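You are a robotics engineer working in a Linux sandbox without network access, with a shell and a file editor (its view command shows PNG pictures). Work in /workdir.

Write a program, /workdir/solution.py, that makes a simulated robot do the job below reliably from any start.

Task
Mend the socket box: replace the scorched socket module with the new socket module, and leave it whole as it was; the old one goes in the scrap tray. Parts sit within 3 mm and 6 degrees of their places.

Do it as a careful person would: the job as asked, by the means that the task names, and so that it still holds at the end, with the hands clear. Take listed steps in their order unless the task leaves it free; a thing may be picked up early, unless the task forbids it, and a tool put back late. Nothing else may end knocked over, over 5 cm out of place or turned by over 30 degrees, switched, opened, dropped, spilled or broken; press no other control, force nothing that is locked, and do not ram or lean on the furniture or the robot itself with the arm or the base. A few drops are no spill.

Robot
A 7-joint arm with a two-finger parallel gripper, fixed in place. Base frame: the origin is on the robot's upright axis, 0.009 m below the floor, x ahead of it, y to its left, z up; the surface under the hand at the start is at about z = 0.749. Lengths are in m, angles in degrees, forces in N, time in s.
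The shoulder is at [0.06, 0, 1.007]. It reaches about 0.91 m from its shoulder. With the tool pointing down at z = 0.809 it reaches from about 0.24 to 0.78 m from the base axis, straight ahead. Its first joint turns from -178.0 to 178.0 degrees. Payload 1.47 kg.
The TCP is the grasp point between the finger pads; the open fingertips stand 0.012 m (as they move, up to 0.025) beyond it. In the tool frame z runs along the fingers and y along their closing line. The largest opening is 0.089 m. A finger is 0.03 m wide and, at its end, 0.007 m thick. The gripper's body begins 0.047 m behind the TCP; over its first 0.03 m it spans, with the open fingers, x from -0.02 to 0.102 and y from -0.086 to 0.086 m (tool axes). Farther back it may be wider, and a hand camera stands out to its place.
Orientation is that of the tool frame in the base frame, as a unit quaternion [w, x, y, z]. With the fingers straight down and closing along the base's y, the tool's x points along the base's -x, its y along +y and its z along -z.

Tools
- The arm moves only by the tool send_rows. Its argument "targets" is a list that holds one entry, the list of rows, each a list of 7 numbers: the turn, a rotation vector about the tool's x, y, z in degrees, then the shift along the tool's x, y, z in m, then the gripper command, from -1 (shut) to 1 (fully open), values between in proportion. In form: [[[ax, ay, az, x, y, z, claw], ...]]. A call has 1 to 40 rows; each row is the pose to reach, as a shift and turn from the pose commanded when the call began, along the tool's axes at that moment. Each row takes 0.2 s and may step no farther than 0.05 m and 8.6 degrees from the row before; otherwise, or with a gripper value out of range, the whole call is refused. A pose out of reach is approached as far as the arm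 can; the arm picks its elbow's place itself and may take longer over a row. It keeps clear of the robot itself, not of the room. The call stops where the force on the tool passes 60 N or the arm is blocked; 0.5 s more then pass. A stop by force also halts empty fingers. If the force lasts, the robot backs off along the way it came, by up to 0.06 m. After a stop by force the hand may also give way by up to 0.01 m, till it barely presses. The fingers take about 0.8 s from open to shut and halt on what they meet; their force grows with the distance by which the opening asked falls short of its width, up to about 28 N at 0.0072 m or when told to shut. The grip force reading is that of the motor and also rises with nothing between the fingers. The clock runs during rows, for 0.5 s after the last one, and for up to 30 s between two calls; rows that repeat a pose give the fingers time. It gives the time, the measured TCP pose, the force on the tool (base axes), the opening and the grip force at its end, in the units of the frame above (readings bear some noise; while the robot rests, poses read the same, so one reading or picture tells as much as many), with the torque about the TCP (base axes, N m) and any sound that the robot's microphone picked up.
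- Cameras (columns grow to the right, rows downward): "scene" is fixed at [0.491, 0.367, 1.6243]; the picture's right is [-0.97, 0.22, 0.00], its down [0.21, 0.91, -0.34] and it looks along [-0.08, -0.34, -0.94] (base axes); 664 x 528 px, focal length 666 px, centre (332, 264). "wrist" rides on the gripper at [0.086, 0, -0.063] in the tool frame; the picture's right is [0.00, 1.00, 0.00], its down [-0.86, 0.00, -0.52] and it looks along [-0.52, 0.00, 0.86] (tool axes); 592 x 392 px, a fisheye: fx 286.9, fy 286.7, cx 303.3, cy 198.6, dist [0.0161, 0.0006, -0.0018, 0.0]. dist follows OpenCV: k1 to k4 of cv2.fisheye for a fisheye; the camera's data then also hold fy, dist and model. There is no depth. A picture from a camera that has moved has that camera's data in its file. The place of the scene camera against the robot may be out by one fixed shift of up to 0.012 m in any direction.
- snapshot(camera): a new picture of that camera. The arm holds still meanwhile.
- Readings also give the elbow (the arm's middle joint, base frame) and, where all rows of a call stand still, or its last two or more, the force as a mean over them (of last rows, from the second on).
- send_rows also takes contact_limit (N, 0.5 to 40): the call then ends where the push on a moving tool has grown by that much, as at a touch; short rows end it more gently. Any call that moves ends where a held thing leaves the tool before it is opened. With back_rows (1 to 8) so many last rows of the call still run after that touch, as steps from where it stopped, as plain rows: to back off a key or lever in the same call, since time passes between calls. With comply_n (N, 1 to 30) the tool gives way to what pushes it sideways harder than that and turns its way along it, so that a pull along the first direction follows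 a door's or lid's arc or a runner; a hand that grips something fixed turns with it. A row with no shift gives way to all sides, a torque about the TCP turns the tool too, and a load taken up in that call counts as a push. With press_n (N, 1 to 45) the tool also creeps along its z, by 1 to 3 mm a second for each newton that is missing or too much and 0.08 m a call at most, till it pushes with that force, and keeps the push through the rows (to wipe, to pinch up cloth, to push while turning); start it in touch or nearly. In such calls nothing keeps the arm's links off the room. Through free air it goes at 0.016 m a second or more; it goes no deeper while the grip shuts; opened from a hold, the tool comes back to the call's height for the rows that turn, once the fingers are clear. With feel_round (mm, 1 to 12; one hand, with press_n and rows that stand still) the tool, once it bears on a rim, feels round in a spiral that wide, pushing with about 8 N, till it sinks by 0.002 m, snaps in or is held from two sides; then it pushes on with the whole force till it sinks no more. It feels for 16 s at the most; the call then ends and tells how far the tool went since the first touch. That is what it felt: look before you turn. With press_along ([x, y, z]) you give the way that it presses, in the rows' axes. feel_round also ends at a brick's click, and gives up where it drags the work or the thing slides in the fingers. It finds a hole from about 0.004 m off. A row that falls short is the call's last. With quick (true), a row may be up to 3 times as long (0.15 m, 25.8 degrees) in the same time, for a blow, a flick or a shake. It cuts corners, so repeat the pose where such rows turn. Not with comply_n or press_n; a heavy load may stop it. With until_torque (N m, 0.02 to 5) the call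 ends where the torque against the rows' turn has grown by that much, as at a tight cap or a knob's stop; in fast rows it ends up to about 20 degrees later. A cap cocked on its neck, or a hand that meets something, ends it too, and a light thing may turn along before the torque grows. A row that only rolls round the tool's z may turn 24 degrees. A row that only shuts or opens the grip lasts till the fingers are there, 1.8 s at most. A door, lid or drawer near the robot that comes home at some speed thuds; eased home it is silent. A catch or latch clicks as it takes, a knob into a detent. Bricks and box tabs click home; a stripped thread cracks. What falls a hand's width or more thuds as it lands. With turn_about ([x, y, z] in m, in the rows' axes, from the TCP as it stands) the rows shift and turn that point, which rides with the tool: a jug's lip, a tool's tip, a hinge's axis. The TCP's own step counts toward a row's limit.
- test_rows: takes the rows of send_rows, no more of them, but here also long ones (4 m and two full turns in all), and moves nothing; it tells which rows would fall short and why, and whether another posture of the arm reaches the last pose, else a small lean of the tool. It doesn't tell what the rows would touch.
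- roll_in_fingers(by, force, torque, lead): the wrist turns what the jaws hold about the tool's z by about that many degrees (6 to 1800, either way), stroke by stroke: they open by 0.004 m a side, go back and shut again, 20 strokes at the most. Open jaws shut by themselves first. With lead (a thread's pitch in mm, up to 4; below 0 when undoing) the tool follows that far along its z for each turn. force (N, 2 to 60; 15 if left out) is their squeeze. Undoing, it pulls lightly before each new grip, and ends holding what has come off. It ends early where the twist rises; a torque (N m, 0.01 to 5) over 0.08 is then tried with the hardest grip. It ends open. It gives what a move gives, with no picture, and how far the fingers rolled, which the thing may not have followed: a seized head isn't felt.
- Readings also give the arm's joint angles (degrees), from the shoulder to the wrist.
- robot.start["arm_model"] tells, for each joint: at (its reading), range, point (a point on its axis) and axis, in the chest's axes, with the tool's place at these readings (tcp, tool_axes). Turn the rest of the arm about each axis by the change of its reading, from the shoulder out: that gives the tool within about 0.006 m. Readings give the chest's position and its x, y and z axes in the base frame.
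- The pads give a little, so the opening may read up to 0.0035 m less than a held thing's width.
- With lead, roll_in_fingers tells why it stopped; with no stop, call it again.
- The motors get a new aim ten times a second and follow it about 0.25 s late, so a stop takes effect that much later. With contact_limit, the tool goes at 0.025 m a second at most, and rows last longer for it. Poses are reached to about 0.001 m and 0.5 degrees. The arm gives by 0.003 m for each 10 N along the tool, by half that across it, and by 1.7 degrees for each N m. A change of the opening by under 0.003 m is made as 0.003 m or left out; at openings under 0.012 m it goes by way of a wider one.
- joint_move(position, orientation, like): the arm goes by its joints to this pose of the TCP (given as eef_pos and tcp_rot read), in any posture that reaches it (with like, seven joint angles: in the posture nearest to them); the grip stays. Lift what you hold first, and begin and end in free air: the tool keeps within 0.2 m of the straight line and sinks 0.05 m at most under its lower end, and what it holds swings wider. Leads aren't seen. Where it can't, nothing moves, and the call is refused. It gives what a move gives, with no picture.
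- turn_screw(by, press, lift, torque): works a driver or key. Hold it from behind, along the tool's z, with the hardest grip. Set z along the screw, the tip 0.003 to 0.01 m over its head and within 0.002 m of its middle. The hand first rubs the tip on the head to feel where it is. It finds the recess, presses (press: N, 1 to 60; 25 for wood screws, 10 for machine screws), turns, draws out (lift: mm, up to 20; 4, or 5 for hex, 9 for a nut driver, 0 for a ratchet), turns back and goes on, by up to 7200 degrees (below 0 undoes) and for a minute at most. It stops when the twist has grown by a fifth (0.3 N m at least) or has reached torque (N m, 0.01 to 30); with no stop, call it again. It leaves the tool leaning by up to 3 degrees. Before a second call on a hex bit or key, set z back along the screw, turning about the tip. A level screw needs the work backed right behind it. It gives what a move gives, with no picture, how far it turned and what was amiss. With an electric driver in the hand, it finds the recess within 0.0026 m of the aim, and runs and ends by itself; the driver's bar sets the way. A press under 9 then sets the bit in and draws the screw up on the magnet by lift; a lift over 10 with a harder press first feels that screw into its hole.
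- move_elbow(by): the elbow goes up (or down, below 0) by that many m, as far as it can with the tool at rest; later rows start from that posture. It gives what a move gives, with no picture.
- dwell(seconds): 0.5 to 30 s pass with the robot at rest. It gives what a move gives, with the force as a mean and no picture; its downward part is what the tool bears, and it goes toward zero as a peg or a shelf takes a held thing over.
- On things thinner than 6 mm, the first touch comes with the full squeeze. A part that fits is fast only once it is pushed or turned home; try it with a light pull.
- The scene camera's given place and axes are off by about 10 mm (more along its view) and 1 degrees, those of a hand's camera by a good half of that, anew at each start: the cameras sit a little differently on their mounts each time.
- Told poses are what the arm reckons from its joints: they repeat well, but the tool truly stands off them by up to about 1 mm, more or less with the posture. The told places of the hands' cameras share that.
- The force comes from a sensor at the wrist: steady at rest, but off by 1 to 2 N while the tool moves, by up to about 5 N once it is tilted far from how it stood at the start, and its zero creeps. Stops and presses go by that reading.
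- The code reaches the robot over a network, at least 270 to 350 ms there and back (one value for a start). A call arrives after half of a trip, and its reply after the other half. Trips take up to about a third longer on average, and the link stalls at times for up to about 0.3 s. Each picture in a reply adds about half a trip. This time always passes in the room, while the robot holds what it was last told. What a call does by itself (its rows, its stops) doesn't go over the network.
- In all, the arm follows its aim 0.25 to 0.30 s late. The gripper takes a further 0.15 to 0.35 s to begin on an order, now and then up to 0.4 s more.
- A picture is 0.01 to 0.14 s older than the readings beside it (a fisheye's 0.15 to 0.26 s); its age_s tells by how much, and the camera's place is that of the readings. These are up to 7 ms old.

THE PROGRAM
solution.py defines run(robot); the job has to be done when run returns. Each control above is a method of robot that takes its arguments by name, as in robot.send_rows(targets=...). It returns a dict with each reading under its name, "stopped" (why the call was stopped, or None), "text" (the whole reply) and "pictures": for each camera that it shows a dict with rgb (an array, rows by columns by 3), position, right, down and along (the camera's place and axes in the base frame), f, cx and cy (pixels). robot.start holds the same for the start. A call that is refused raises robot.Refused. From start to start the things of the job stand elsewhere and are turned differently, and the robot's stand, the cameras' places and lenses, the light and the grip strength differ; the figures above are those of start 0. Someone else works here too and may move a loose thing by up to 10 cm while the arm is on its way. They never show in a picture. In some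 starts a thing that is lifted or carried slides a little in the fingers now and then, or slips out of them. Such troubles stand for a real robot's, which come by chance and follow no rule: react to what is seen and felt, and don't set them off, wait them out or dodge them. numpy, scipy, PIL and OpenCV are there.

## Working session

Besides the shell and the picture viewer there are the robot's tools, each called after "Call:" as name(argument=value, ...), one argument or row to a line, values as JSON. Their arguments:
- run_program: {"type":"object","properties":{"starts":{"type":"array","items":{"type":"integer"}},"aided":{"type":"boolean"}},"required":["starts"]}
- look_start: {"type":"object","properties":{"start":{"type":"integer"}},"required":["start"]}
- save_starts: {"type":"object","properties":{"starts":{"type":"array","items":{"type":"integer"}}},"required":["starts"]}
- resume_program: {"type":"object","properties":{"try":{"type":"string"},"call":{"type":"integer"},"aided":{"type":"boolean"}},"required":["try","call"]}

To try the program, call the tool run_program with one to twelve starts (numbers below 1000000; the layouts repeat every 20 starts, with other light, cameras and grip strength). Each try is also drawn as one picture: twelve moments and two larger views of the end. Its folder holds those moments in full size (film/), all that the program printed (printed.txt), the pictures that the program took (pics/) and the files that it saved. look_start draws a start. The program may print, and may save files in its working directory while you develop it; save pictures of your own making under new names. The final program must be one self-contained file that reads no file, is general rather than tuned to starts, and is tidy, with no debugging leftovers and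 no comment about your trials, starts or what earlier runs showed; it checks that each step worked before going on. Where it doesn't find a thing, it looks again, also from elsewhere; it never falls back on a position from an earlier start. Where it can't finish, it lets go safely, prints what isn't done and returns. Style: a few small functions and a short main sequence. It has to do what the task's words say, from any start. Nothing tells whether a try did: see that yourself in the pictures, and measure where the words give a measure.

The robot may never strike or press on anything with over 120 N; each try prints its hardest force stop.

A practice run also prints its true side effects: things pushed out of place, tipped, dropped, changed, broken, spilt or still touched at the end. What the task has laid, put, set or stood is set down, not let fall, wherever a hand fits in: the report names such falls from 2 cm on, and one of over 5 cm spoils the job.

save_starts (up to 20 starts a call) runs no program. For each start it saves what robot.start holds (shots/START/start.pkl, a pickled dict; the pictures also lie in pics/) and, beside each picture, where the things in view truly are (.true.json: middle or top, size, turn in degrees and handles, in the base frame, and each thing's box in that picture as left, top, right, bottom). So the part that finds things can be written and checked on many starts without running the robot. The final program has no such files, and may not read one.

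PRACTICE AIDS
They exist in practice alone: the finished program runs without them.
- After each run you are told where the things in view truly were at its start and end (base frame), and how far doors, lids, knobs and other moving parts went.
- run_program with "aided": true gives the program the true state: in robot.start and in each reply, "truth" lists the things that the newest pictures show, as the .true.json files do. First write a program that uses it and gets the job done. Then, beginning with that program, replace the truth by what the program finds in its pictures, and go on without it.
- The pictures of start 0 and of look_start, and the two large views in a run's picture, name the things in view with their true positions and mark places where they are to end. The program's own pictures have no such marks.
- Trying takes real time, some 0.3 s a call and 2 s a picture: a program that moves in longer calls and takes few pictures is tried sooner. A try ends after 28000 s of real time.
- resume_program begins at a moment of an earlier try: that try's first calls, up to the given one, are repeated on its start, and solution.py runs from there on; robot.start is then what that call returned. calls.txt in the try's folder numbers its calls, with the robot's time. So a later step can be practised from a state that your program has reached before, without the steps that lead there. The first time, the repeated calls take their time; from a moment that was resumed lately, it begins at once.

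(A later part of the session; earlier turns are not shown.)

Call:
run_program(
  starts=[55,56,57,58,59,60,61,62,1003,2004,3005,4006],
)

```text
start 55: the program ran to its end; ended at 355 s after 225 calls; force stops 0; side effects: none; picture: runs/045_start55/film.png
truly, at the start (base frame, m): switch module middle [0.563, 0.402, 0.809], turned -48.0 degrees; new socket module middle [0.435, 0.273, 0.746], turned 65.0 degrees; lamp module middle [0.598, 0.363, 0.809], turned -48.0 degrees; cover frame middle [0.58, 0.382, 0.815], turned -48.0 degrees; scorched socket module middle [0.58, 0.382, 0.809], turned -48.0 degrees; mod scrap top [0.437, 0.539, 0.737], turned -48.0 degrees; rubber damper middle [0.714, 0.169, 0.738], turned 132.0 degrees; rubber damper middle [0.747, 0.132, 0.738], turned 132.0 degrees; socket block middle [0.58, 0.382, 0.77], turned -48.0 degrees
truly, at the end (base frame, m): switch module middle [0.561, 0.4, 0.809], turned -47.0 degrees; new socket module middle [0.579, 0.38, 0.809], turned -48.0 degrees; lamp module middle [0.597, 0.36, 0.809], turned -47.0 degrees; cover frame middle [0.579, 0.38, 0.815], turned -48.0 degrees; scorched socket module middle [0.436, 0.539, 0.752], turned 132.0 degrees; mod scrap top [0.437, 0.54, 0.737], turned -48.0 degrees; socket block middle [0.579, 0.38, 0.77], turned -47.0 degrees; scrap tray middle [0.437, 0.54, 0.746], turned -48.0 degrees; rubber damper middle [0.758, 0.21, 0.738], turned 132.0 degrees; rubber damper middle [0.714, 0.169, 0.738], turned 132.0 degrees; rubber damper middle [0.792, 0.173, 0.738], turned 132.0 degrees; rubber damper middle [0.747, 0.132, 0.738], turned 132.0 degrees; square fan middle [0.85, 0.087, 0.746], turned -45.0 degrees
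The socket box is mended.

start 56: the program ran to its end; ended at 355 s after 228 calls; force stops 0; side effects: none; picture: runs/045_start56/film.png
truly, at the start (base frame, m): switch module middle [0.541, -0.065, 0.812], turned -91.0 degrees; new socket module middle [0.382, -0.242, 0.749], turned 82.0 degrees; lamp module middle [0.541, -0.118, 0.812], turned -91.0 degrees; cover frame middle [0.541, -0.092, 0.818], turned -91.0 degrees; scorched socket module middle [0.541, -0.092, 0.812], turned -91.0 degrees; mod scrap top [0.545, 0.121, 0.74], turned -91.0 degrees; rubber damper middle [0.492, -0.338, 0.741], turned 89.0 degrees; rubber damper middle [0.491, -0.388, 0.741], turned 89.0 degrees; rubber damper middle [0.552, -0.339, 0.741], turned 89.0 degrees; rubber damper middle [0.551, -0.389, 0.741], turned 89.0 degrees; square fan middle [0.534, -0.492, 0.749], turned -88.0 degrees; socket block middle [0.541, -0.092, 0.773], turned -91.0 degrees
truly, at the end (base frame, m): switch module middle [0.542, -0.065, 0.812], turned -91.0 degrees; new socket module middle [0.541, -0.091, 0.812], turned -92.0 degrees; lamp module middle [0.541, -0.118, 0.812], turned -92.0 degrees; cover frame middle [0.541, -0.091, 0.818], turned -91.0 degrees; scorched socket module middle [0.544, 0.121, 0.755], turned -91.0 degrees; mod scrap top [0.545, 0.122, 0.74], turned -91.0 degrees; socket block middle [0.541, -0.091, 0.773], turned -92.0 degrees; scrap tray middle [0.545, 0.122, 0.749], turned -91.0 degrees; rubber damper middle [0.552, -0.339, 0.741], turned 89.0 degrees; rubber damper middle [0.492, -0.338, 0.741], turned 89.0 degrees; rubber damper middle [0.551, -0.389, 0.741], turned 89.0 degrees; rubber damper middle [0.491, -0.388, 0.741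], turned 89.0 degrees
The socket box is mended.

start 57: the program ran to its end; ended at 361 s after 224 calls; force stops 1, the hardest at 60 N; side effects: none; picture: runs/045_start57/film.png
truly, at the start (base frame, m): switch module middle [0.441, 0.521, 0.822], turned -37.0 degrees; new socket module middle [0.476, 0.282, 0.759], turned 89.0 degrees; lamp module middle [0.483, 0.489, 0.822], turned -37.0 degrees; cover frame middle [0.462, 0.505, 0.828], turned -37.0 degrees; scorched socket module middle [0.462, 0.505, 0.822], turned -37.0 degrees; mod scrap top [0.292, 0.634, 0.75], turned -37.0 degrees; scrap tray middle [0.292, 0.634, 0.759], turned -37.0 degrees
truly, at the end (base frame, m): switch module middle [0.441, 0.521, 0.822], turned -37.0 degrees; new socket module middle [0.463, 0.506, 0.822], turned -37.0 degrees; lamp module middle [0.483, 0.489, 0.822], turned -37.0 degrees; cover frame middle [0.462, 0.505, 0.828], turned -37.0 degrees; scorched socket module middle [0.293, 0.634, 0.765], turned -38.0 degrees; mod scrap top [0.292, 0.634, 0.75], turned -37.0 degrees; socket block middle [0.462, 0.505, 0.783], turned -37.0 degrees; scrap tray middle [0.292, 0.634, 0.759], turned -37.0 degrees; rubber damper middle [0.668, 0.367, 0.751], turned 143.0 degrees; rubber damper middle [0.632, 0.32, 0.751], turned 143.0 degrees; rubber damper middle [0.708, 0.337, 0.751], turned 143.0 degrees; rubber damper middle [0.671, 0.289, 0.751], turned 143.0 degrees; square fan middle [0.781, 0.263, 0.759], turned -34.0 degrees
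The socket box is mended.

start 58: the program ran to its end; ended at 445 s after 293 calls; force stops 0; side effects: none; picture: runs/045_start58/film.png
truly, at the start (base frame, m): switch module middle [0.426, 0.543, 0.811], turned -42.0 degrees; new socket module middle [0.537, 0.326, 0.748], turned 162.0 degrees; lamp module middle [0.466, 0.507, 0.811], turned -42.0 degrees; cover frame middle [0.446, 0.525, 0.817], turned -42.0 degrees; scorched socket module middle [0.446, 0.525, 0.811], turned -42.0 degrees; mod scrap top [0.287, 0.667, 0.739], turned -42.0 degrees; rubber damper middle [0.6, 0.327, 0.74], turned 138.0 degrees; rubber damper middle [0.637, 0.293, 0.74], turned 138.0 degrees; rubber damper middle [0.64, 0.371, 0.74], turned 138.0 degrees; rubber damper middle [0.677, 0.338, 0.74], turned 138.0 degrees; square fan middle [0.744, 0.258, 0.748], turned -39.0 degrees; socket block middle [0.446, 0.525, 0.772], turned -42.0 degrees
truly, at the end (base frame, m): switch module middle [0.425, 0.542, 0.811], turned -42.0 degrees; new socket module middle [0.445, 0.524, 0.811], turned -42.0 degrees; lamp module middle [0.465, 0.507, 0.811], turned -42.0 degrees; cover frame middle [0.445, 0.525, 0.817], turned -42.0 degrees; scorched socket module middle [0.288, 0.668, 0.754], turned -43.0 degrees; mod scrap top [0.287, 0.667, 0.739], turned -42.0 degrees; socket block middle [0.445, 0.525, 0.772], turned -42.0 degrees; scrap tray middle [0.287, 0.667, 0.748], turned -42.0 degrees; rubber damper middle [0.64, 0.371, 0.74], turned 138.0 degrees; rubber damper middle [0.6, 0.327, 0.74], turned 138.0 degrees; rubber damper middle [0.677, 0.338, 0.74], turned 138.0 degrees; rubber damper middle [0.637, 0.293, 0.74], turned 138.0 degrees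; square fan middle [0.744, 0.258, 0.748], turned -39.0 degrees
Setback: a part slipped in the fingers.
Setback: the new module does not lie as expected.
Setback: a part slipped in the fingers.
The socket box is mended.

start 59: the program ran to its end; ended at 414 s after 278 calls; force stops 0; side effects: none; picture: runs/045_start59/film.png
truly, at the start (base frame, m): switch module middle [0.551, -0.043, 0.821], turned -88.0 degrees; new socket module middle [0.426, -0.291, 0.758], turned -9.0 degrees; lamp module middle [0.553, -0.096, 0.821], turned -88.0 degrees; cover frame middle [0.552, -0.07, 0.827], turned -88.0 degrees; scorched socket module middle [0.552, -0.07, 0.821], turned -88.0 degrees; mod scrap top [0.543, 0.143, 0.749], turned -88.0 degrees; scrap tray middle [0.543, 0.143, 0.758], turned -88.0 degrees; socket block middle [0.552, -0.07, 0.782], turned -88.0 degrees
truly, at the end (base frame, m): switch module middle [0.55, -0.044, 0.821], turned -88.0 degrees; new socket module middle [0.551, -0.07, 0.821], turned -88.0 degrees; lamp module middle [0.552, -0.097, 0.821], turned -88.0 degrees; cover frame middle [0.551, -0.07, 0.827], turned -87.0 degrees; scorched socket module middle [0.543, 0.143, 0.764], turned -88.0 degrees; mod scrap top [0.543, 0.143, 0.749], turned -88.0 degrees; socket block middle [0.551, -0.07, 0.782], turned -88.0 degrees; scrap tray middle [0.543, 0.143, 0.758], turned -88.0 degrees; rubber damper middle [0.576, -0.316, 0.75], turned 92.0 degrees; rubber damper middle [0.516, -0.319, 0.75], turned 92.0 degrees; rubber damper middle [0.578, -0.366, 0.75], turned 92.0 degrees; rubber damper middle [0.518, -0.368, 0.75], turned 92.0 degrees
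Setback: a part slipped in the fingers.
Setback: the new module does not lie as expected.
Setback: the new module does not lie as expected.
Setback: a part slipped in the fingers.
The socket box is mended.

start 60: the program ran to its end; ended at 330 s after 230 calls; force stops 0; side effects: none; picture: runs/045_start60/film.png
truly, at the start (base frame, m): switch module middle [0.568, 0.113, 0.825], turned -84.0 degrees; new socket module middle [0.455, -0.028, 0.762], turned 104.0 degrees; lamp module middle [0.573, 0.061, 0.825], turned -84.0 degrees; cover frame middle [0.571, 0.087, 0.831], turned -84.0 degrees; scorched socket module middle [0.571, 0.087, 0.825], turned -84.0 degrees; mod scrap top [0.55, 0.299, 0.753], turned -84.0 degrees; scrap tray middle [0.55, 0.299, 0.762], turned -84.0 degrees
truly, at the end (base frame, m): switch module middle [0.567, 0.113, 0.825], turned -84.0 degrees; new socket module middle [0.569, 0.087, 0.825], turned -85.0 degrees; lamp module middle [0.572, 0.061, 0.825], turned -84.0 degrees; cover frame middle [0.569, 0.087, 0.831], turned -84.0 degrees; scorched socket module middle [0.55, 0.299, 0.768], turned -89.0 degrees; mod scrap top [0.55, 0.299, 0.753], turned -84.0 degrees; socket block middle [0.569, 0.087, 0.786], turned -84.0 degrees; scrap tray middle [0.55, 0.299, 0.762], turned -84.0 degrees; rubber damper middle [0.609, -0.157, 0.754], turned 96.0 degrees; rubber damper middle [0.55, -0.163, 0.754], turned 96.0 degrees; rubber damper middle [0.614, -0.207, 0.754], turned 96.0 degrees; rubber damper middle [0.555, -0.213, 0.754], turned 96.0 degrees
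Setback: the new module does not lie as expected.
The socket box is mended.

start 61: the program ran to its end; ended at 342 s after 208 calls; force stops 0; side effects: none; picture: runs/045_start61/film.png
truly, at the start (base frame, m): switch module middle [0.47, 0.509, 0.819], turned -47.0 degrees; new socket module middle [0.443, 0.276, 0.755], turned 12.0 degrees; lamp module middle [0.507, 0.471, 0.819], turned -47.0 degrees; cover frame middle [0.488, 0.49, 0.824], turned -47.0 degrees; scorched socket module middle [0.488, 0.49, 0.819], turned -47.0 degrees; mod scrap top [0.342, 0.645, 0.747], turned -47.0 degrees; socket block middle [0.488, 0.49, 0.78], turned -47.0 degrees; rubber damper middle [0.625, 0.28, 0.748], turned 133.0 degrees; rubber damper middle [0.669, 0.321, 0.748], turned 133.0 degrees; rubber damper middle [0.659, 0.243, 0.748], turned 133.0 degrees; rubber damper middle [0.703, 0.284, 0.748], turned 133.0 degrees; square fan middle [0.763, 0.199, 0.755], turned -44.0 degrees; scrap tray middle [0.342, 0.645, 0.755], turned -47.0 degrees
truly, at the end (base frame, m): switch module middle [0.47, 0.509, 0.819], turned -47.0 degrees; new socket module middle [0.488, 0.49, 0.818], turned -47.0 degrees; lamp module middle [0.507, 0.47, 0.819], turned -46.0 degrees; cover frame middle [0.488, 0.49, 0.824], turned -46.0 degrees; scorched socket module middle [0.342, 0.646, 0.762], turned -47.0 degrees; mod scrap top [0.342, 0.645, 0.747], turned -47.0 degrees; socket block middle [0.488, 0.49, 0.78], turned -47.0 degrees; scrap tray middle [0.342, 0.645, 0.755], turned -47.0 degrees; rubber damper middle [0.669, 0.321, 0.748], turned 133.0 degrees; rubber damper middle [0.625, 0.28, 0.748], turned 133.0 degrees; rubber damper middle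 [0.703, 0.284, 0.748], turned 133.0 degrees; rubber damper middle [0.659, 0.243, 0.748], turned 133.0 degrees
The socket box is mended.

start 62: the program ran to its end; ended at 359 s after 240 calls; force stops 1, the hardest at 60 N; side effects: none; picture: runs/045_start62/film.png
truly, at the start (base frame, m): switch module middle [0.521, -0.073, 0.813], turned -90.0 degrees; new socket module middle [0.637, -0.259, 0.75], turned 69.0 degrees; lamp module middle [0.521, -0.126, 0.813], turned -90.0 degrees; cover frame middle [0.521, -0.1, 0.819], turned -90.0 degrees; scorched socket module middle [0.521, -0.1, 0.813], turned -90.0 degrees; mod scrap top [0.521, 0.113, 0.741], turned -90.0 degrees; socket block middle [0.521, -0.1, 0.774], turned -90.0 degrees; scrap tray middle [0.521, 0.113, 0.75], turned -90.0 degrees; rubber damper middle [0.476, -0.347, 0.742], turned 90.0 degrees; rubber damper middle [0.536, -0.347, 0.742], turned 90.0 degrees; rubber damper middle [0.476, -0.397, 0.742], turned 90.0 degrees
truly, at the end (base frame, m): switch module middle [0.52, -0.074, 0.813], turned -90.0 degrees; new socket module middle [0.52, -0.1, 0.813], turned -90.0 degrees; lamp module middle [0.52, -0.127, 0.813], turned -90.0 degrees; cover frame middle [0.52, -0.1, 0.819], turned -90.0 degrees; scorched socket module middle [0.521, 0.113, 0.756], turned -90.0 degrees; mod scrap top [0.522, 0.114, 0.741], turned -90.0 degrees; socket block middle [0.52, -0.1, 0.774], turned -90.0 degrees; scrap tray middle [0.522, 0.114, 0.75], turned -90.0 degrees; rubber damper middle [0.536, -0.347, 0.742], turned 90.0 degrees; rubber damper middle [0.476, -0.347, 0.742], turned 90.0 degrees; rubber damper middle [0.536, -0.397, 0.742], turned 90.0 degrees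; rubber damper middle [0.476, -0.397, 0.742], turned 90.0 degrees; square fan middle [0.521, -0.5, 0.75], turned -87.0 degrees
The socket box is mended.

start 1003: the program ran to its end; ended at 425 s after 293 calls; force stops 0; side effects: none; picture: runs/045_start1003/film.png
truly, at the start (base frame, m): switch module middle [0.532, 0.01, 0.814], turned -95.0 degrees; new socket module middle [0.4, -0.148, 0.751], turned -86.0 degrees; lamp module middle [0.527, -0.043, 0.814], turned -95.0 degrees; cover frame middle [0.53, -0.017, 0.82], turned -95.0 degrees; scorched socket module middle [0.53, -0.017, 0.814], turned -95.0 degrees; mod scrap top [0.547, 0.196, 0.742], turned -95.0 degrees; socket block middle [0.53, -0.017, 0.775], turned -95.0 degrees; scrap tray middle [0.547, 0.196, 0.751], turned -95.0 degrees; rubber damper middle [0.464, -0.259, 0.743], turned 85.0 degrees
truly, at the end (base frame, m): switch module middle [0.532, 0.009, 0.814], turned -95.0 degrees; new socket module middle [0.53, -0.017, 0.814], turned -95.0 degrees; lamp module middle [0.527, -0.043, 0.814], turned -95.0 degrees; cover frame middle [0.53, -0.017, 0.82], turned -95.0 degrees; scorched socket module middle [0.549, 0.195, 0.755], turned 85.0 degrees; mod scrap top [0.548, 0.196, 0.742], turned -95.0 degrees; socket block middle [0.53, -0.017, 0.775], turned -95.0 degrees; scrap tray middle [0.548, 0.196, 0.751], turned -95.0 degrees; rubber damper middle [0.524, -0.264, 0.743], turned 85.0 degrees; rubber damper middle [0.464, -0.259, 0.743], turned 85.0 degrees; rubber damper middle [0.52, -0.314, 0.743], turned 85.0 degrees; rubber damper middle [0.46, -0.309, 0.743], turned 85.0 degrees; square fan middle [0.496, -0.415, 0.751], turned -92.0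 degrees
Setback: a part slipped in the fingers.
The socket box is mended.

start 2004: the program ran to its end; ended at 413 s after 270 calls; force stops 0; side effects: none; picture: runs/045_start2004/film.png
truly, at the start (base frame, m): switch module middle [0.593, -0.025, 0.814], turned -89.0 degrees; new socket module middle [0.467, -0.185, 0.751], turned -59.0 degrees; lamp module middle [0.594, -0.078, 0.814], turned -89.0 degrees; cover frame middle [0.594, -0.051, 0.82], turned -89.0 degrees; scorched socket module middle [0.594, -0.051, 0.814], turned -89.0 degrees; mod scrap top [0.59, 0.162, 0.742], turned -89.0 degrees; socket block middle [0.594, -0.051, 0.775], turned -89.0 degrees; scrap tray middle [0.59, 0.162, 0.751], turned -89.0 degrees; rubber damper middle [0.554, -0.299, 0.743], turned 91.0 degrees; rubber damper middle [0.614, -0.298, 0.743], turned 91.0 degrees
truly, at the end (base frame, m): switch module middle [0.592, -0.025, 0.814], turned -89.0 degrees; new socket module middle [0.593, -0.052, 0.814], turned -89.0 degrees; lamp module middle [0.594, -0.078, 0.814], turned -89.0 degrees; cover frame middle [0.593, -0.052, 0.82], turned -89.0 degrees; scorched socket module middle [0.59, 0.162, 0.757], turned -89.0 degrees; mod scrap top [0.59, 0.162, 0.742], turned -89.0 degrees; socket block middle [0.593, -0.052, 0.775], turned -89.0 degrees; scrap tray middle [0.59, 0.162, 0.751], turned -89.0 degrees; rubber damper middle [0.614, -0.298, 0.743], turned 91.0 degrees; rubber damper middle [0.554, -0.299, 0.743], turned 91.0 degrees; rubber damper middle [0.615, -0.348, 0.743], turned 91.0 degrees; rubber damper middle [0.555, -0.349, 0.743], turned 91.0 degrees
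Setback: the new module does not lie as expected.
Setback: the frame does not lie as expected.
The socket box is mended.

start 3005: the program ran to its end; ended at 531 s after 351 calls; force stops 0; side effects: none; picture: runs/045_start3005/film.png
truly, at the start (base frame, m): switch module middle [0.516, 0.333, 0.808], turned -55.0 degrees; new socket module middle [0.42, 0.2, 0.744], turned 149.0 degrees; lamp module middle [0.547, 0.29, 0.808], turned -55.0 degrees; cover frame middle [0.531, 0.312, 0.813], turned -55.0 degrees; scorched socket module middle [0.531, 0.312, 0.808], turned -55.0 degrees; mod scrap top [0.409, 0.486, 0.736], turned -55.0 degrees; scrap tray middle [0.409, 0.486, 0.744], turned -55.0 degrees; socket block middle [0.531, 0.312, 0.769], turned -55.0 degrees
truly, at the end (base frame, m): switch module middle [0.515, 0.332, 0.808], turned -54.0 degrees; new socket module middle [0.531, 0.311, 0.807], turned -55.0 degrees; lamp module middle [0.546, 0.289, 0.808], turned -54.0 degrees; cover frame middle [0.531, 0.31, 0.813], turned -54.0 degrees; scorched socket module middle [0.408, 0.487, 0.751], turned -55.0 degrees; mod scrap top [0.409, 0.486, 0.736], turned -55.0 degrees; socket block middle [0.531, 0.31, 0.769], turned -54.0 degrees; scrap tray middle [0.409, 0.486, 0.744], turned -55.0 degrees; rubber damper middle [0.686, 0.119, 0.737], turned 125.0 degrees; rubber damper middle [0.637, 0.084, 0.737], turned 125.0 degrees; rubber damper middle [0.715, 0.078, 0.737], turned 125.0 degrees; rubber damper middle [0.666, 0.043, 0.737], turned 125.0 degrees
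Setback: the new module does not lie as expected.
Setback: a part slipped in the fingers.
Setback: the fingers missed the new module.
Setback: a part slipped in the fingers.
The socket box is mended.

start 4006: the program ran to its end; ended at 360 s after 233 calls; force stops 1, the hardest at 60 N; side effects: none; picture: runs/045_start4006/film.png
truly, at the start (base frame, m): switch module middle [0.639, 0.281, 0.819], turned -40.0 degrees; new socket module middle [0.528, 0.095, 0.756], turned -103.0 degrees; lamp module middle [0.68, 0.247, 0.819], turned -40.0 degrees; cover frame middle [0.66, 0.264, 0.825], turned -40.0 degrees; scorched socket module middle [0.66, 0.264, 0.819], turned -40.0 degrees; mod scrap top [0.497, 0.401, 0.747], turned -40.0 degrees
truly, at the end (base frame, m): switch module middle [0.64, 0.281, 0.819], turned -40.0 degrees; new socket module middle [0.66, 0.263, 0.819], turned -40.0 degrees; lamp module middle [0.681, 0.246, 0.819], turned -40.0 degrees; cover frame middle [0.66, 0.263, 0.825], turned -40.0 degrees; scorched socket module middle [0.497, 0.401, 0.763], turned -40.0 degrees; mod scrap top [0.497, 0.401, 0.747], turned -40.0 degrees; socket block middle [0.66, 0.263, 0.78], turned -40.0 degrees; scrap tray middle [0.497, 0.401, 0.756], turned -40.0 degrees; rubber damper middle [0.858, 0.116, 0.748], turned 140.0 degrees; rubber damper middle [0.819, 0.07, 0.748], turned 140.0 degrees; rubber damper middle [0.896, 0.083, 0.748], turned 140.0 degrees; rubber damper middle [0.857, 0.038, 0.748], turned 140.0 degrees
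Setback: the new module does not lie as expected.
The socket box is mended.
```

Call:
run_program(
  starts=[5007,6008,7009,8010,9011,10012,11013,12014,13015,14016,15017,16018],
)

```text
start 5007: the program ran to its end; ended at 305 s after 193 calls; force stops 0; side effects: none; picture: runs/046_start5007/film.png
truly, at the start (base frame, m): switch module middle [0.563, -0.084, 0.819], turned -89.0 degrees; new socket module middle [0.31, -0.17, 0.755], turned 88.0 degrees; lamp module middle [0.564, -0.137, 0.819], turned -89.0 degrees; cover frame middle [0.564, -0.111, 0.824], turned -89.0 degrees; scorched socket module middle [0.564, -0.111, 0.819], turned -89.0 degrees; mod scrap top [0.561, 0.102, 0.747], turned -89.0 degrees; scrap tray middle [0.561, 0.102, 0.755], turned -89.0 degrees
truly, at the end (base frame, m): switch module middle [0.563, -0.085, 0.819], turned -89.0 degrees; new socket module middle [0.563, -0.112, 0.818], turned -89.0 degrees; lamp module middle [0.564, -0.138, 0.819], turned -89.0 degrees; cover frame middle [0.563, -0.112, 0.824], turned -89.0 degrees; scorched socket module middle [0.561, 0.102, 0.762], turned -90.0 degrees; mod scrap top [0.561, 0.102, 0.747], turned -89.0 degrees; socket block middle [0.563, -0.112, 0.78], turned -89.0 degrees; scrap tray middle [0.561, 0.102, 0.755], turned -89.0 degrees; rubber damper middle [0.581, -0.357, 0.748], turned 91.0 degrees; rubber damper middle [0.521, -0.358, 0.748], turned 91.0 degrees; rubber damper middle [0.582, -0.407, 0.748], turned 91.0 degrees; rubber damper middle [0.522, -0.408, 0.748], turned 91.0 degrees
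The socket box is mended.

start 6008: the program ran to its end; ended at 415 s after 274 calls; force stops 0; side effects: none; picture: runs/046_start6008/film.png
truly, at the start (base frame, m): switch module middle [0.361, 0.511, 0.825], turned -40.0 degrees; new socket module middle [0.601, 0.446, 0.762], turned -136.0 degrees; lamp module middle [0.402, 0.477, 0.825], turned -40.0 degrees; cover frame middle [0.381, 0.494, 0.831], turned -40.0 degrees; scorched socket module middle [0.381, 0.494, 0.825], turned -40.0 degrees; mod scrap top [0.218, 0.631, 0.753], turned -40.0 degrees; scrap tray middle [0.218, 0.631, 0.762], turned -40.0 degrees; socket block middle [0.381, 0.494, 0.786], turned -40.0 degrees
truly, at the end (base frame, m): switch module middle [0.36, 0.509, 0.825], turned -40.0 degrees; new socket module middle [0.381, 0.492, 0.825], turned -39.0 degrees; lamp module middle [0.401, 0.475, 0.825], turned -39.0 degrees; cover frame middle [0.381, 0.492, 0.831], turned -39.0 degrees; scorched socket module middle [0.217, 0.63, 0.769], turned -41.0 degrees; mod scrap top [0.218, 0.631, 0.753], turned -40.0 degrees; socket block middle [0.381, 0.492, 0.786], turned -39.0 degrees; scrap tray middle [0.218, 0.631, 0.762], turned -40.0 degrees; rubber damper middle [0.58, 0.346, 0.754], turned 140.0 degrees; rubber damper middle [0.542, 0.3, 0.754], turned 140.0 degrees; rubber damper middle [0.618, 0.314, 0.754], turned 140.0 degrees; rubber damper middle [0.58, 0.268, 0.754], turned 140.0 degrees; square fan middle [0.688, 0.236, 0.762], turned -37.0 degrees
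Setback: the new module does not lie as expected.
The socket box is mended.

start 7009: the program ran to its end; ended at 403 s after 252 calls; force stops 0; side effects: none; picture: runs/046_start7009/film.png
truly, at the start (base frame, m): switch module middle [0.587, -0.096, 0.819], turned -94.0 degrees; new socket module middle [0.747, -0.275, 0.755], turned 160.0 degrees; lamp module middle [0.583, -0.149, 0.819], turned -94.0 degrees; cover frame middle [0.585, -0.123, 0.824], turned -94.0 degrees; scorched socket module middle [0.585, -0.123, 0.819], turned -94.0 degrees; mod scrap top [0.601, 0.09, 0.747], turned -94.0 degrees; rubber damper middle [0.522, -0.366, 0.748], turned 86.0 degrees; rubber damper middle [0.519, -0.416, 0.748], turned 86.0 degrees; rubber damper middle [0.582, -0.37, 0.748], turned 86.0 degrees; rubber damper middle [0.579, -0.42, 0.748], turned 86.0 degrees; square fan middle [0.556, -0.522, 0.755], turned -91.0 degrees; socket block middle [0.585, -0.123, 0.78], turned -94.0 degrees
truly, at the end (base frame, m): switch module middle [0.586, -0.097, 0.819], turned -94.0 degrees; new socket module middle [0.585, -0.124, 0.819], turned -94.0 degrees; lamp module middle [0.583, -0.15, 0.819], turned -94.0 degrees; cover frame middle [0.585, -0.124, 0.824], turned -94.0 degrees; scorched socket module middle [0.601, 0.09, 0.762], turned -95.0 degrees; mod scrap top [0.601, 0.09, 0.747], turned -94.0 degrees; socket block middle [0.585, -0.124, 0.78], turned -94.0 degrees; scrap tray middle [0.601, 0.09, 0.755], turned -94.0 degrees; rubber damper middle [0.582, -0.37, 0.748], turned 86.0 degrees; rubber damper middle [0.522, -0.366, 0.748], turned 86.0 degrees; rubber damper middle [0.579, -0.42, 0.748], turned 86.0 degrees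; rubber damper middle [0.519, -0.416, 0.748], turned 86.0 degrees; square fan middle [0.556, -0.522, 0.755], turned -91.0 degrees
Setback: the new module does not lie as expected.
Setback: the new module does not lie as expected.
The socket box is mended.

start 8010: the program ran to its end; ended at 357 s after 235 calls; force stops 1, the hardest at 78 N; side effects: none; picture: runs/046_start8010/film.png
truly, at the start (base frame, m): switch module middle [0.589, 0.043, 0.813], turned -81.0 degrees; new socket module middle [0.483, -0.07, 0.749], turned 161.0 degrees; lamp module middle [0.597, -0.01, 0.813], turned -81.0 degrees; cover frame middle [0.593, 0.016, 0.818], turned -81.0 degrees; scorched socket module middle [0.593, 0.016, 0.813], turned -81.0 degrees; mod scrap top [0.561, 0.227, 0.741], turned -81.0 degrees; rubber damper middle [0.586, -0.235, 0.742], turned 99.0 degrees; rubber damper middle [0.593, -0.284, 0.742], turned 99.0 degrees; rubber damper middle [0.645, -0.225, 0.742], turned 99.0 degrees; rubber damper middle [0.653, -0.275, 0.742], turned 99.0 degrees; square fan middle [0.653, -0.379, 0.749], turned -78.0 degrees; socket block middle [0.593, 0.016, 0.774], turned -81.0 degrees
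truly, at the end (base frame, m): switch module middle [0.591, 0.042, 0.813], turned -81.0 degrees; new socket module middle [0.594, 0.016, 0.812], turned -81.0 degrees; lamp module middle [0.599, -0.01, 0.813], turned -81.0 degrees; cover frame middle [0.595, 0.016, 0.818], turned -81.0 degrees; scorched socket module middle [0.561, 0.227, 0.756], turned -82.0 degrees; mod scrap top [0.562, 0.227, 0.741], turned -81.0 degrees; socket block middle [0.595, 0.016, 0.774], turned -81.0 degrees; scrap tray middle [0.562, 0.227, 0.749], turned -81.0 degrees; rubber damper middle [0.645, -0.225, 0.742], turned 99.0 degrees; rubber damper middle [0.586, -0.235, 0.742], turned 99.0 degrees; rubber damper middle [0.653, -0.275, 0.742], turned 99.0 degrees; rubber damper middle [0.593, -0.284, 0.742], turned 99.0 degrees; square fan middle [0.653, -0.379, 0.749], turned -78.0 degrees
Setback: the new module does not lie as expected.
Setback: the new module does not lie as expected.
The socket box is mended.

start 9011: the program ran to its end; ended at 338 s after 214 calls; force stops 0; side effects: none; picture: runs/046_start9011/film.png
truly, at the start (base frame, m): switch module middle [0.542, 0.423, 0.822], turned -54.0 degrees; new socket module middle [0.503, 0.282, 0.758], turned -90.0 degrees; lamp module middle [0.573, 0.381, 0.822], turned -54.0 degrees; cover frame middle [0.558, 0.402, 0.827], turned -54.0 degrees; scorched socket module middle [0.558, 0.402, 0.822], turned -54.0 degrees; mod scrap top [0.432, 0.574, 0.75], turned -54.0 degrees; socket block middle [0.558, 0.402, 0.783], turned -54.0 degrees; rubber damper middle [0.666, 0.176, 0.751], turned 126.0 degrees; scrap tray middle [0.432, 0.574, 0.758], turned -54.0 degrees; rubber damper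 middle [0.715, 0.211, 0.751], turned 126.0 degrees; rubber damper middle [0.696, 0.135, 0.751], turned 126.0 degrees; rubber damper middle [0.744, 0.17, 0.751], turned 126.0 degrees
truly, at the end (base frame, m): switch module middle [0.541, 0.423, 0.822], turned -54.0 degrees; new socket module middle [0.557, 0.402, 0.822], turned -54.0 degrees; lamp module middle [0.573, 0.38, 0.822], turned -54.0 degrees; cover frame middle [0.557, 0.402, 0.827], turned -54.0 degrees; scorched socket module middle [0.433, 0.574, 0.765], turned -54.0 degrees; mod scrap top [0.432, 0.574, 0.75], turned -54.0 degrees; socket block middle [0.557, 0.402, 0.783], turned -54.0 degrees; scrap tray middle [0.432, 0.574, 0.758], turned -54.0 degrees; rubber damper middle [0.715, 0.211, 0.751], turned 126.0 degrees; rubber damper middle [0.666, 0.176, 0.751], turned 126.0 degrees; rubber damper middle [0.744, 0.17, 0.751], turned 126.0 degrees; rubber damper middle [0.696, 0.135, 0.751], turned 126.0 degrees; square fan middle [0.793, 0.078, 0.758], turned -51.0 degrees
The socket box is mended.

start 10012: the program ran to its end; ended at 351 s after 243 calls; force stops 1, the hardest at 60 N; side effects: none; picture: runs/046_start10012/film.png
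truly, at the start (base frame, m): switch module middle [0.459, 0.422, 0.811], turned -45.0 degrees; new socket module middle [0.702, 0.335, 0.748], turned -129.0 degrees; lamp module middle [0.497, 0.385, 0.811], turned -45.0 degrees; cover frame middle [0.478, 0.403, 0.817], turned -45.0 degrees; scorched socket module middle [0.478, 0.403, 0.811], turned -45.0 degrees; mod scrap top [0.327, 0.553, 0.739], turned -45.0 degrees; scrap tray middle [0.327, 0.553, 0.747], turned -45.0 degrees; socket block middle [0.478, 0.403, 0.772], turned -45.0 degrees
truly, at the end (base frame, m): switch module middle [0.46, 0.419, 0.811], turned -45.0 degrees; new socket module middle [0.478, 0.4, 0.811], turned -45.0 degrees; lamp module middle [0.497, 0.381, 0.811], turned -45.0 degrees; cover frame middle [0.478, 0.4, 0.817], turned -45.0 degrees; scorched socket module middle [0.327, 0.553, 0.754], turned -46.0 degrees; mod scrap top [0.327, 0.554, 0.739], turned -45.0 degrees; socket block middle [0.478, 0.4, 0.772], turned -45.0 degrees; scrap tray middle [0.327, 0.554, 0.747], turned -45.0 degrees; rubber damper middle [0.664, 0.24, 0.74], turned 135.0 degrees; rubber damper middle [0.622, 0.198, 0.74], turned 135.0 degrees; rubber damper middle [0.7, 0.205, 0.74], turned 135.0 degrees; rubber damper middle [0.658, 0.162, 0.74], turned 135.0 degrees; square fan middle [0.762, 0.122, 0.747], turned -42.0 degrees
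Setback: the new module does not lie as expected.
Setback: the frame does not lie as expected.
The socket box is mended.

start 11013: the program ran to its end; ended at 302 s after 194 calls; force stops 0; side effects: none; picture: runs/046_start11013/film.png
truly, at the start (base frame, m): switch module middle [0.549, -0.212, 0.81], turned -104.0 degrees; new socket module middle [0.39, -0.245, 0.747], turned 66.0 degrees; lamp module middle [0.536, -0.264, 0.81], turned -104.0 degrees; cover frame middle [0.542, -0.238, 0.816], turned -104.0 degrees; scorched socket module middle [0.542, -0.238, 0.81], turned -104.0 degrees; mod scrap top [0.593, -0.031, 0.738], turned -104.0 degrees; scrap tray middle [0.593, -0.031, 0.747], turned -104.0 degrees; socket block middle [0.542, -0.238, 0.771], turned -104.0 degrees
truly, at the end (base frame, m): switch module middle [0.548, -0.213, 0.81], turned -104.0 degrees; new socket module middle [0.542, -0.238, 0.81], turned -104.0 degrees; lamp module middle [0.536, -0.264, 0.81], turned -104.0 degrees; cover frame middle [0.542, -0.238, 0.816], turned -104.0 degrees; scorched socket module middle [0.593, -0.032, 0.754], turned -104.0 degrees; mod scrap top [0.594, -0.031, 0.738], turned -104.0 degrees; socket block middle [0.542, -0.238, 0.771], turned -104.0 degrees; scrap tray middle [0.594, -0.031, 0.747], turned -104.0 degrees; rubber damper middle [0.498, -0.482, 0.739], turned 76.0 degrees; rubber damper middle [0.439, -0.467, 0.739], turned 76.0 degrees; rubber damper middle [0.486, -0.53, 0.739], turned 76.0 degrees; rubber damper middle [0.427, -0.516, 0.739], turned 76.0 degrees
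The socket box is mended.

start 12014: the program ran to its end; ended at 312 s after 210 calls; force stops 1, the hardest at 60 N; side effects: none; picture: runs/046_start12014/film.png
truly, at the start (base frame, m): switch module middle [0.489, 0.519, 0.823], turned -45.0 degrees; new socket module middle [0.514, 0.32, 0.76], turned 19.0 degrees; lamp module middle [0.526, 0.482, 0.823], turned -45.0 degrees; cover frame middle [0.507, 0.5, 0.829], turned -45.0 degrees; scorched socket module middle [0.507, 0.5, 0.823], turned -45.0 degrees; mod scrap top [0.358, 0.652, 0.751], turned -45.0 degrees; socket block middle [0.507, 0.5, 0.784], turned -45.0 degrees; rubber damper middle [0.649, 0.293, 0.752], turned 135.0 degrees; scrap tray middle [0.358, 0.652, 0.76], turned -45.0 degrees
truly, at the end (base frame, m): switch module middle [0.488, 0.519, 0.823], turned -45.0 degrees; new socket module middle [0.507, 0.5, 0.823], turned -45.0 degrees; lamp module middle [0.526, 0.482, 0.823], turned -45.0 degrees; cover frame middle [0.507, 0.5, 0.829], turned -45.0 degrees; scorched socket module middle [0.358, 0.651, 0.767], turned -46.0 degrees; mod scrap top [0.358, 0.652, 0.751], turned -45.0 degrees; socket block middle [0.507, 0.5, 0.784], turned -45.0 degrees; scrap tray middle [0.358, 0.652, 0.76], turned -45.0 degrees; rubber damper middle [0.692, 0.335, 0.752], turned 135.0 degrees; rubber damper middle [0.649, 0.293, 0.752], turned 135.0 degrees; rubber damper middle [0.727, 0.3, 0.752], turned 135.0 degrees; rubber damper middle [0.684, 0.257, 0.752], turned 135.0 degrees
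The socket box is mended.

start 13015: the program ran to its end; ended at 354 s after 229 calls; force stops 0; side effects: none; picture: runs/046_start13015/film.png
truly, at the start (base frame, m): switch module middle [0.563, 0.402, 0.809], turned -48.0 degrees; new socket module middle [0.435, 0.273, 0.746], turned 65.0 degrees; lamp module middle [0.598, 0.363, 0.809], turned -48.0 degrees; cover frame middle [0.58, 0.382, 0.815], turned -48.0 degrees; scorched socket module middle [0.58, 0.382, 0.809], turned -48.0 degrees; mod scrap top [0.437, 0.539, 0.737], turned -48.0 degrees
truly, at the end (base frame, m): switch module middle [0.562, 0.4, 0.809], turned -47.0 degrees; new socket module middle [0.58, 0.381, 0.809], turned -47.0 degrees; lamp module middle [0.598, 0.361, 0.81], turned -47.0 degrees; cover frame middle [0.58, 0.381, 0.815], turned -48.0 degrees; scorched socket module middle [0.437, 0.539, 0.752], turned 132.0 degrees; mod scrap top [0.437, 0.54, 0.737], turned -48.0 degrees; socket block middle [0.58, 0.381, 0.77], turned -47.0 degrees; scrap tray middle [0.437, 0.54, 0.746], turned -48.0 degrees; rubber damper middle [0.758, 0.21, 0.738], turned 132.0 degrees; rubber damper middle [0.714, 0.169, 0.738], turned 132.0 degrees; rubber damper middle [0.792, 0.173, 0.738], turned 132.0 degrees; rubber damper middle [0.747, 0.132, 0.738], turned 132.0 degrees; square fan middle [0.85, 0.087, 0.746], turned -45.0 degrees
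The socket box is mended.

start 14016: the program ran to its end; ended at 338 s after 206 calls; force stops 0; side effects: none; picture: runs/046_start14016/film.png
truly, at the start (base frame, m): switch module middle [0.541, -0.065, 0.812], turned -91.0 degrees; new socket module middle [0.382, -0.242, 0.749], turned 82.0 degrees; lamp module middle [0.541, -0.118, 0.812], turned -91.0 degrees; cover frame middle [0.541, -0.092, 0.818], turned -91.0 degrees; scorched socket module middle [0.541, -0.092, 0.812], turned -91.0 degrees; mod scrap top [0.545, 0.121, 0.74], turned -91.0 degrees; rubber damper middle [0.492, -0.338, 0.741], turned 89.0 degrees; rubber damper middle [0.491, -0.388, 0.741], turned 89.0 degrees; rubber damper middle [0.552, -0.339, 0.741], turned 89.0 degrees; rubber damper middle [0.551, -0.389, 0.741], turned 89.0 degrees; square fan middle [0.534, -0.492, 0.749], turned -88.0 degrees; socket block middle [0.541, -0.092, 0.773], turned -91.0 degrees
truly, at the end (base frame, m): switch module middle [0.541, -0.066, 0.812], turned -91.0 degrees; new socket module middle [0.54, -0.092, 0.812], turned -90.0 degrees; lamp module middle [0.54, -0.119, 0.812], turned -91.0 degrees; cover frame middle [0.54, -0.092, 0.818], turned -91.0 degrees; scorched socket module middle [0.544, 0.121, 0.755], turned -91.0 degrees; mod scrap top [0.545, 0.121, 0.74], turned -91.0 degrees; socket block middle [0.54, -0.092, 0.773], turned -91.0 degrees; scrap tray middle [0.545, 0.121, 0.749], turned -91.0 degrees; rubber damper middle [0.552, -0.339, 0.741], turned 89.0 degrees; rubber damper middle [0.492, -0.338, 0.741], turned 89.0 degrees; rubber damper middle [0.551, -0.389, 0.741], turned 89.0 degrees; rubber damper middle [0.491, -0.388, 0.741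], turned 89.0 degrees
The socket box is mended.

start 15017: the program ran to its end; ended at 516 s after 325 calls; force stops 0; side effects: none; picture: runs/046_start15017/film.png
truly, at the start (base frame, m): switch module middle [0.441, 0.521, 0.822], turned -37.0 degrees; new socket module middle [0.476, 0.282, 0.759], turned 89.0 degrees; lamp module middle [0.483, 0.489, 0.822], turned -37.0 degrees; cover frame middle [0.462, 0.505, 0.828], turned -37.0 degrees; scorched socket module middle [0.462, 0.505, 0.822], turned -37.0 degrees; mod scrap top [0.292, 0.634, 0.75], turned -37.0 degrees; scrap tray middle [0.292, 0.634, 0.759], turned -37.0 degrees
truly, at the end (base frame, m): switch module middle [0.439, 0.517, 0.822], turned -37.0 degrees; new socket module middle [0.46, 0.501, 0.822], turned -37.0 degrees; lamp module middle [0.482, 0.485, 0.822], turned -37.0 degrees; cover frame middle [0.46, 0.501, 0.828], turned -37.0 degrees; scorched socket module middle [0.293, 0.634, 0.765], turned -38.0 degrees; mod scrap top [0.292, 0.634, 0.75], turned -37.0 degrees; socket block middle [0.46, 0.501, 0.783], turned -37.0 degrees; scrap tray middle [0.292, 0.634, 0.759], turned -37.0 degrees; rubber damper middle [0.668, 0.367, 0.751], turned 143.0 degrees; rubber damper middle [0.632, 0.32, 0.751], turned 143.0 degrees; rubber damper middle [0.708, 0.337, 0.751], turned 143.0 degrees; rubber damper middle [0.671, 0.289, 0.751], turned 143.0 degrees; square fan middle [0.781, 0.263, 0.759], turned -34.0 degrees
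Setback: a part slipped in the fingers.
Setback: a part slipped in the fingers.
The socket box is mended.

start 16018: the program ran to its end; ended at 352 s after 222 calls; force stops 0; side effects: none; picture: runs/046_start16018/film.png
truly, at the start (base frame, m): switch module middle [0.426, 0.543, 0.811], turned -42.0 degrees; new socket module middle [0.537, 0.326, 0.748], turned 162.0 degrees; lamp module middle [0.466, 0.507, 0.811], turned -42.0 degrees; cover frame middle [0.446, 0.525, 0.817], turned -42.0 degrees; scorched socket module middle [0.446, 0.525, 0.811], turned -42.0 degrees; mod scrap top [0.287, 0.667, 0.739], turned -42.0 degrees; socket block middle [0.446, 0.525, 0.772], turned -42.0 degrees
truly, at the end (base frame, m): switch module middle [0.426, 0.542, 0.811], turned -41.0 degrees; new socket module middle [0.445, 0.524, 0.811], turned -42.0 degrees; lamp module middle [0.465, 0.507, 0.811], turned -41.0 degrees; cover frame middle [0.446, 0.524, 0.817], turned -42.0 degrees; scorched socket module middle [0.286, 0.668, 0.754], turned -42.0 degrees; mod scrap top [0.287, 0.667, 0.739], turned -42.0 degrees; socket block middle [0.446, 0.524, 0.772], turned -41.0 degrees; scrap tray middle [0.287, 0.667, 0.748], turned -42.0 degrees; rubber damper middle [0.64, 0.371, 0.74], turned 138.0 degrees; rubber damper middle [0.6, 0.327, 0.74], turned 138.0 degrees; rubber damper middle [0.677, 0.338, 0.74], turned 138.0 degrees; rubber damper middle [0.637, 0.293, 0.74], turned 138.0 degrees
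Setback: the new module does not lie as expected.
Setback: the new module does not lie as expected.
Setback: the new module does not lie as expected.
The socket box is mended.
```

View /workdir/runs/046_start15017/film.png

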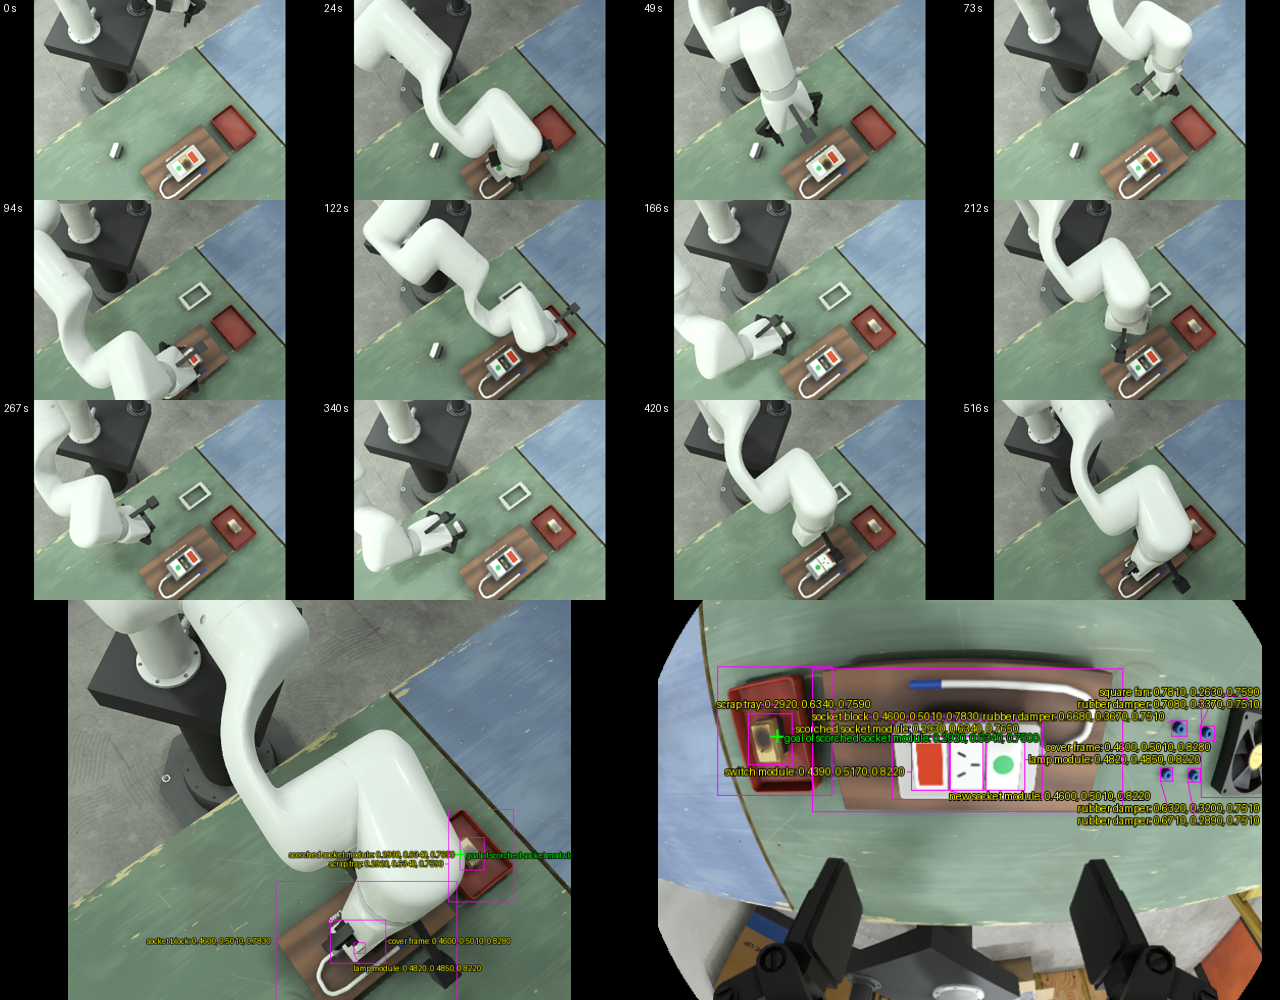

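```bash
cd /workdir && cmp solution.py runs/046_start16018/solution.py && cmp solution.py runs/045_start55/solution.py && echo same; grep -n "^import\|^from" solution.py; echo "tries with slips: $(grep -l slipped runs/04[56]_*/printed.txt | wc -l), slips: $(cat runs/04[56]_*/printed.txt | grep -c slipped), missed: $(cat runs/04[56]_*/printed.txt | grep -c missed), mended: $(cat runs/04[56]_*/printed.txt | grep -c mended)"; for r in 045_start57 045_start62 045_start4006 046_start8010 046_start10012 046_start12014; do echo $r; grep -i -B1 "limit at\|passed its limit" runs/$r/calls.txt | cut -c1-220; done; head -3 runs/046_start8010/calls.txt | cut -c1-200
```

```text
same
8:from collections import namedtuple
9:from contextlib import suppress
10:from copy import copy
11:from itertools import product
13:import cv2
14:import numpy as np
15:from numpy.linalg import inv, norm
16:from scipy.optimize import least_squares
17:from scipy.spatial.transform import Rotation
tries with slips: 5, slips: 9, missed: 1, mended: 24
045_start57
045_start62
045_start4006
046_start8010
046_start10012
046_start12014
1 6.9 s joint_move
2 7.3 s snapshot
3 9.0 s test_rows
```

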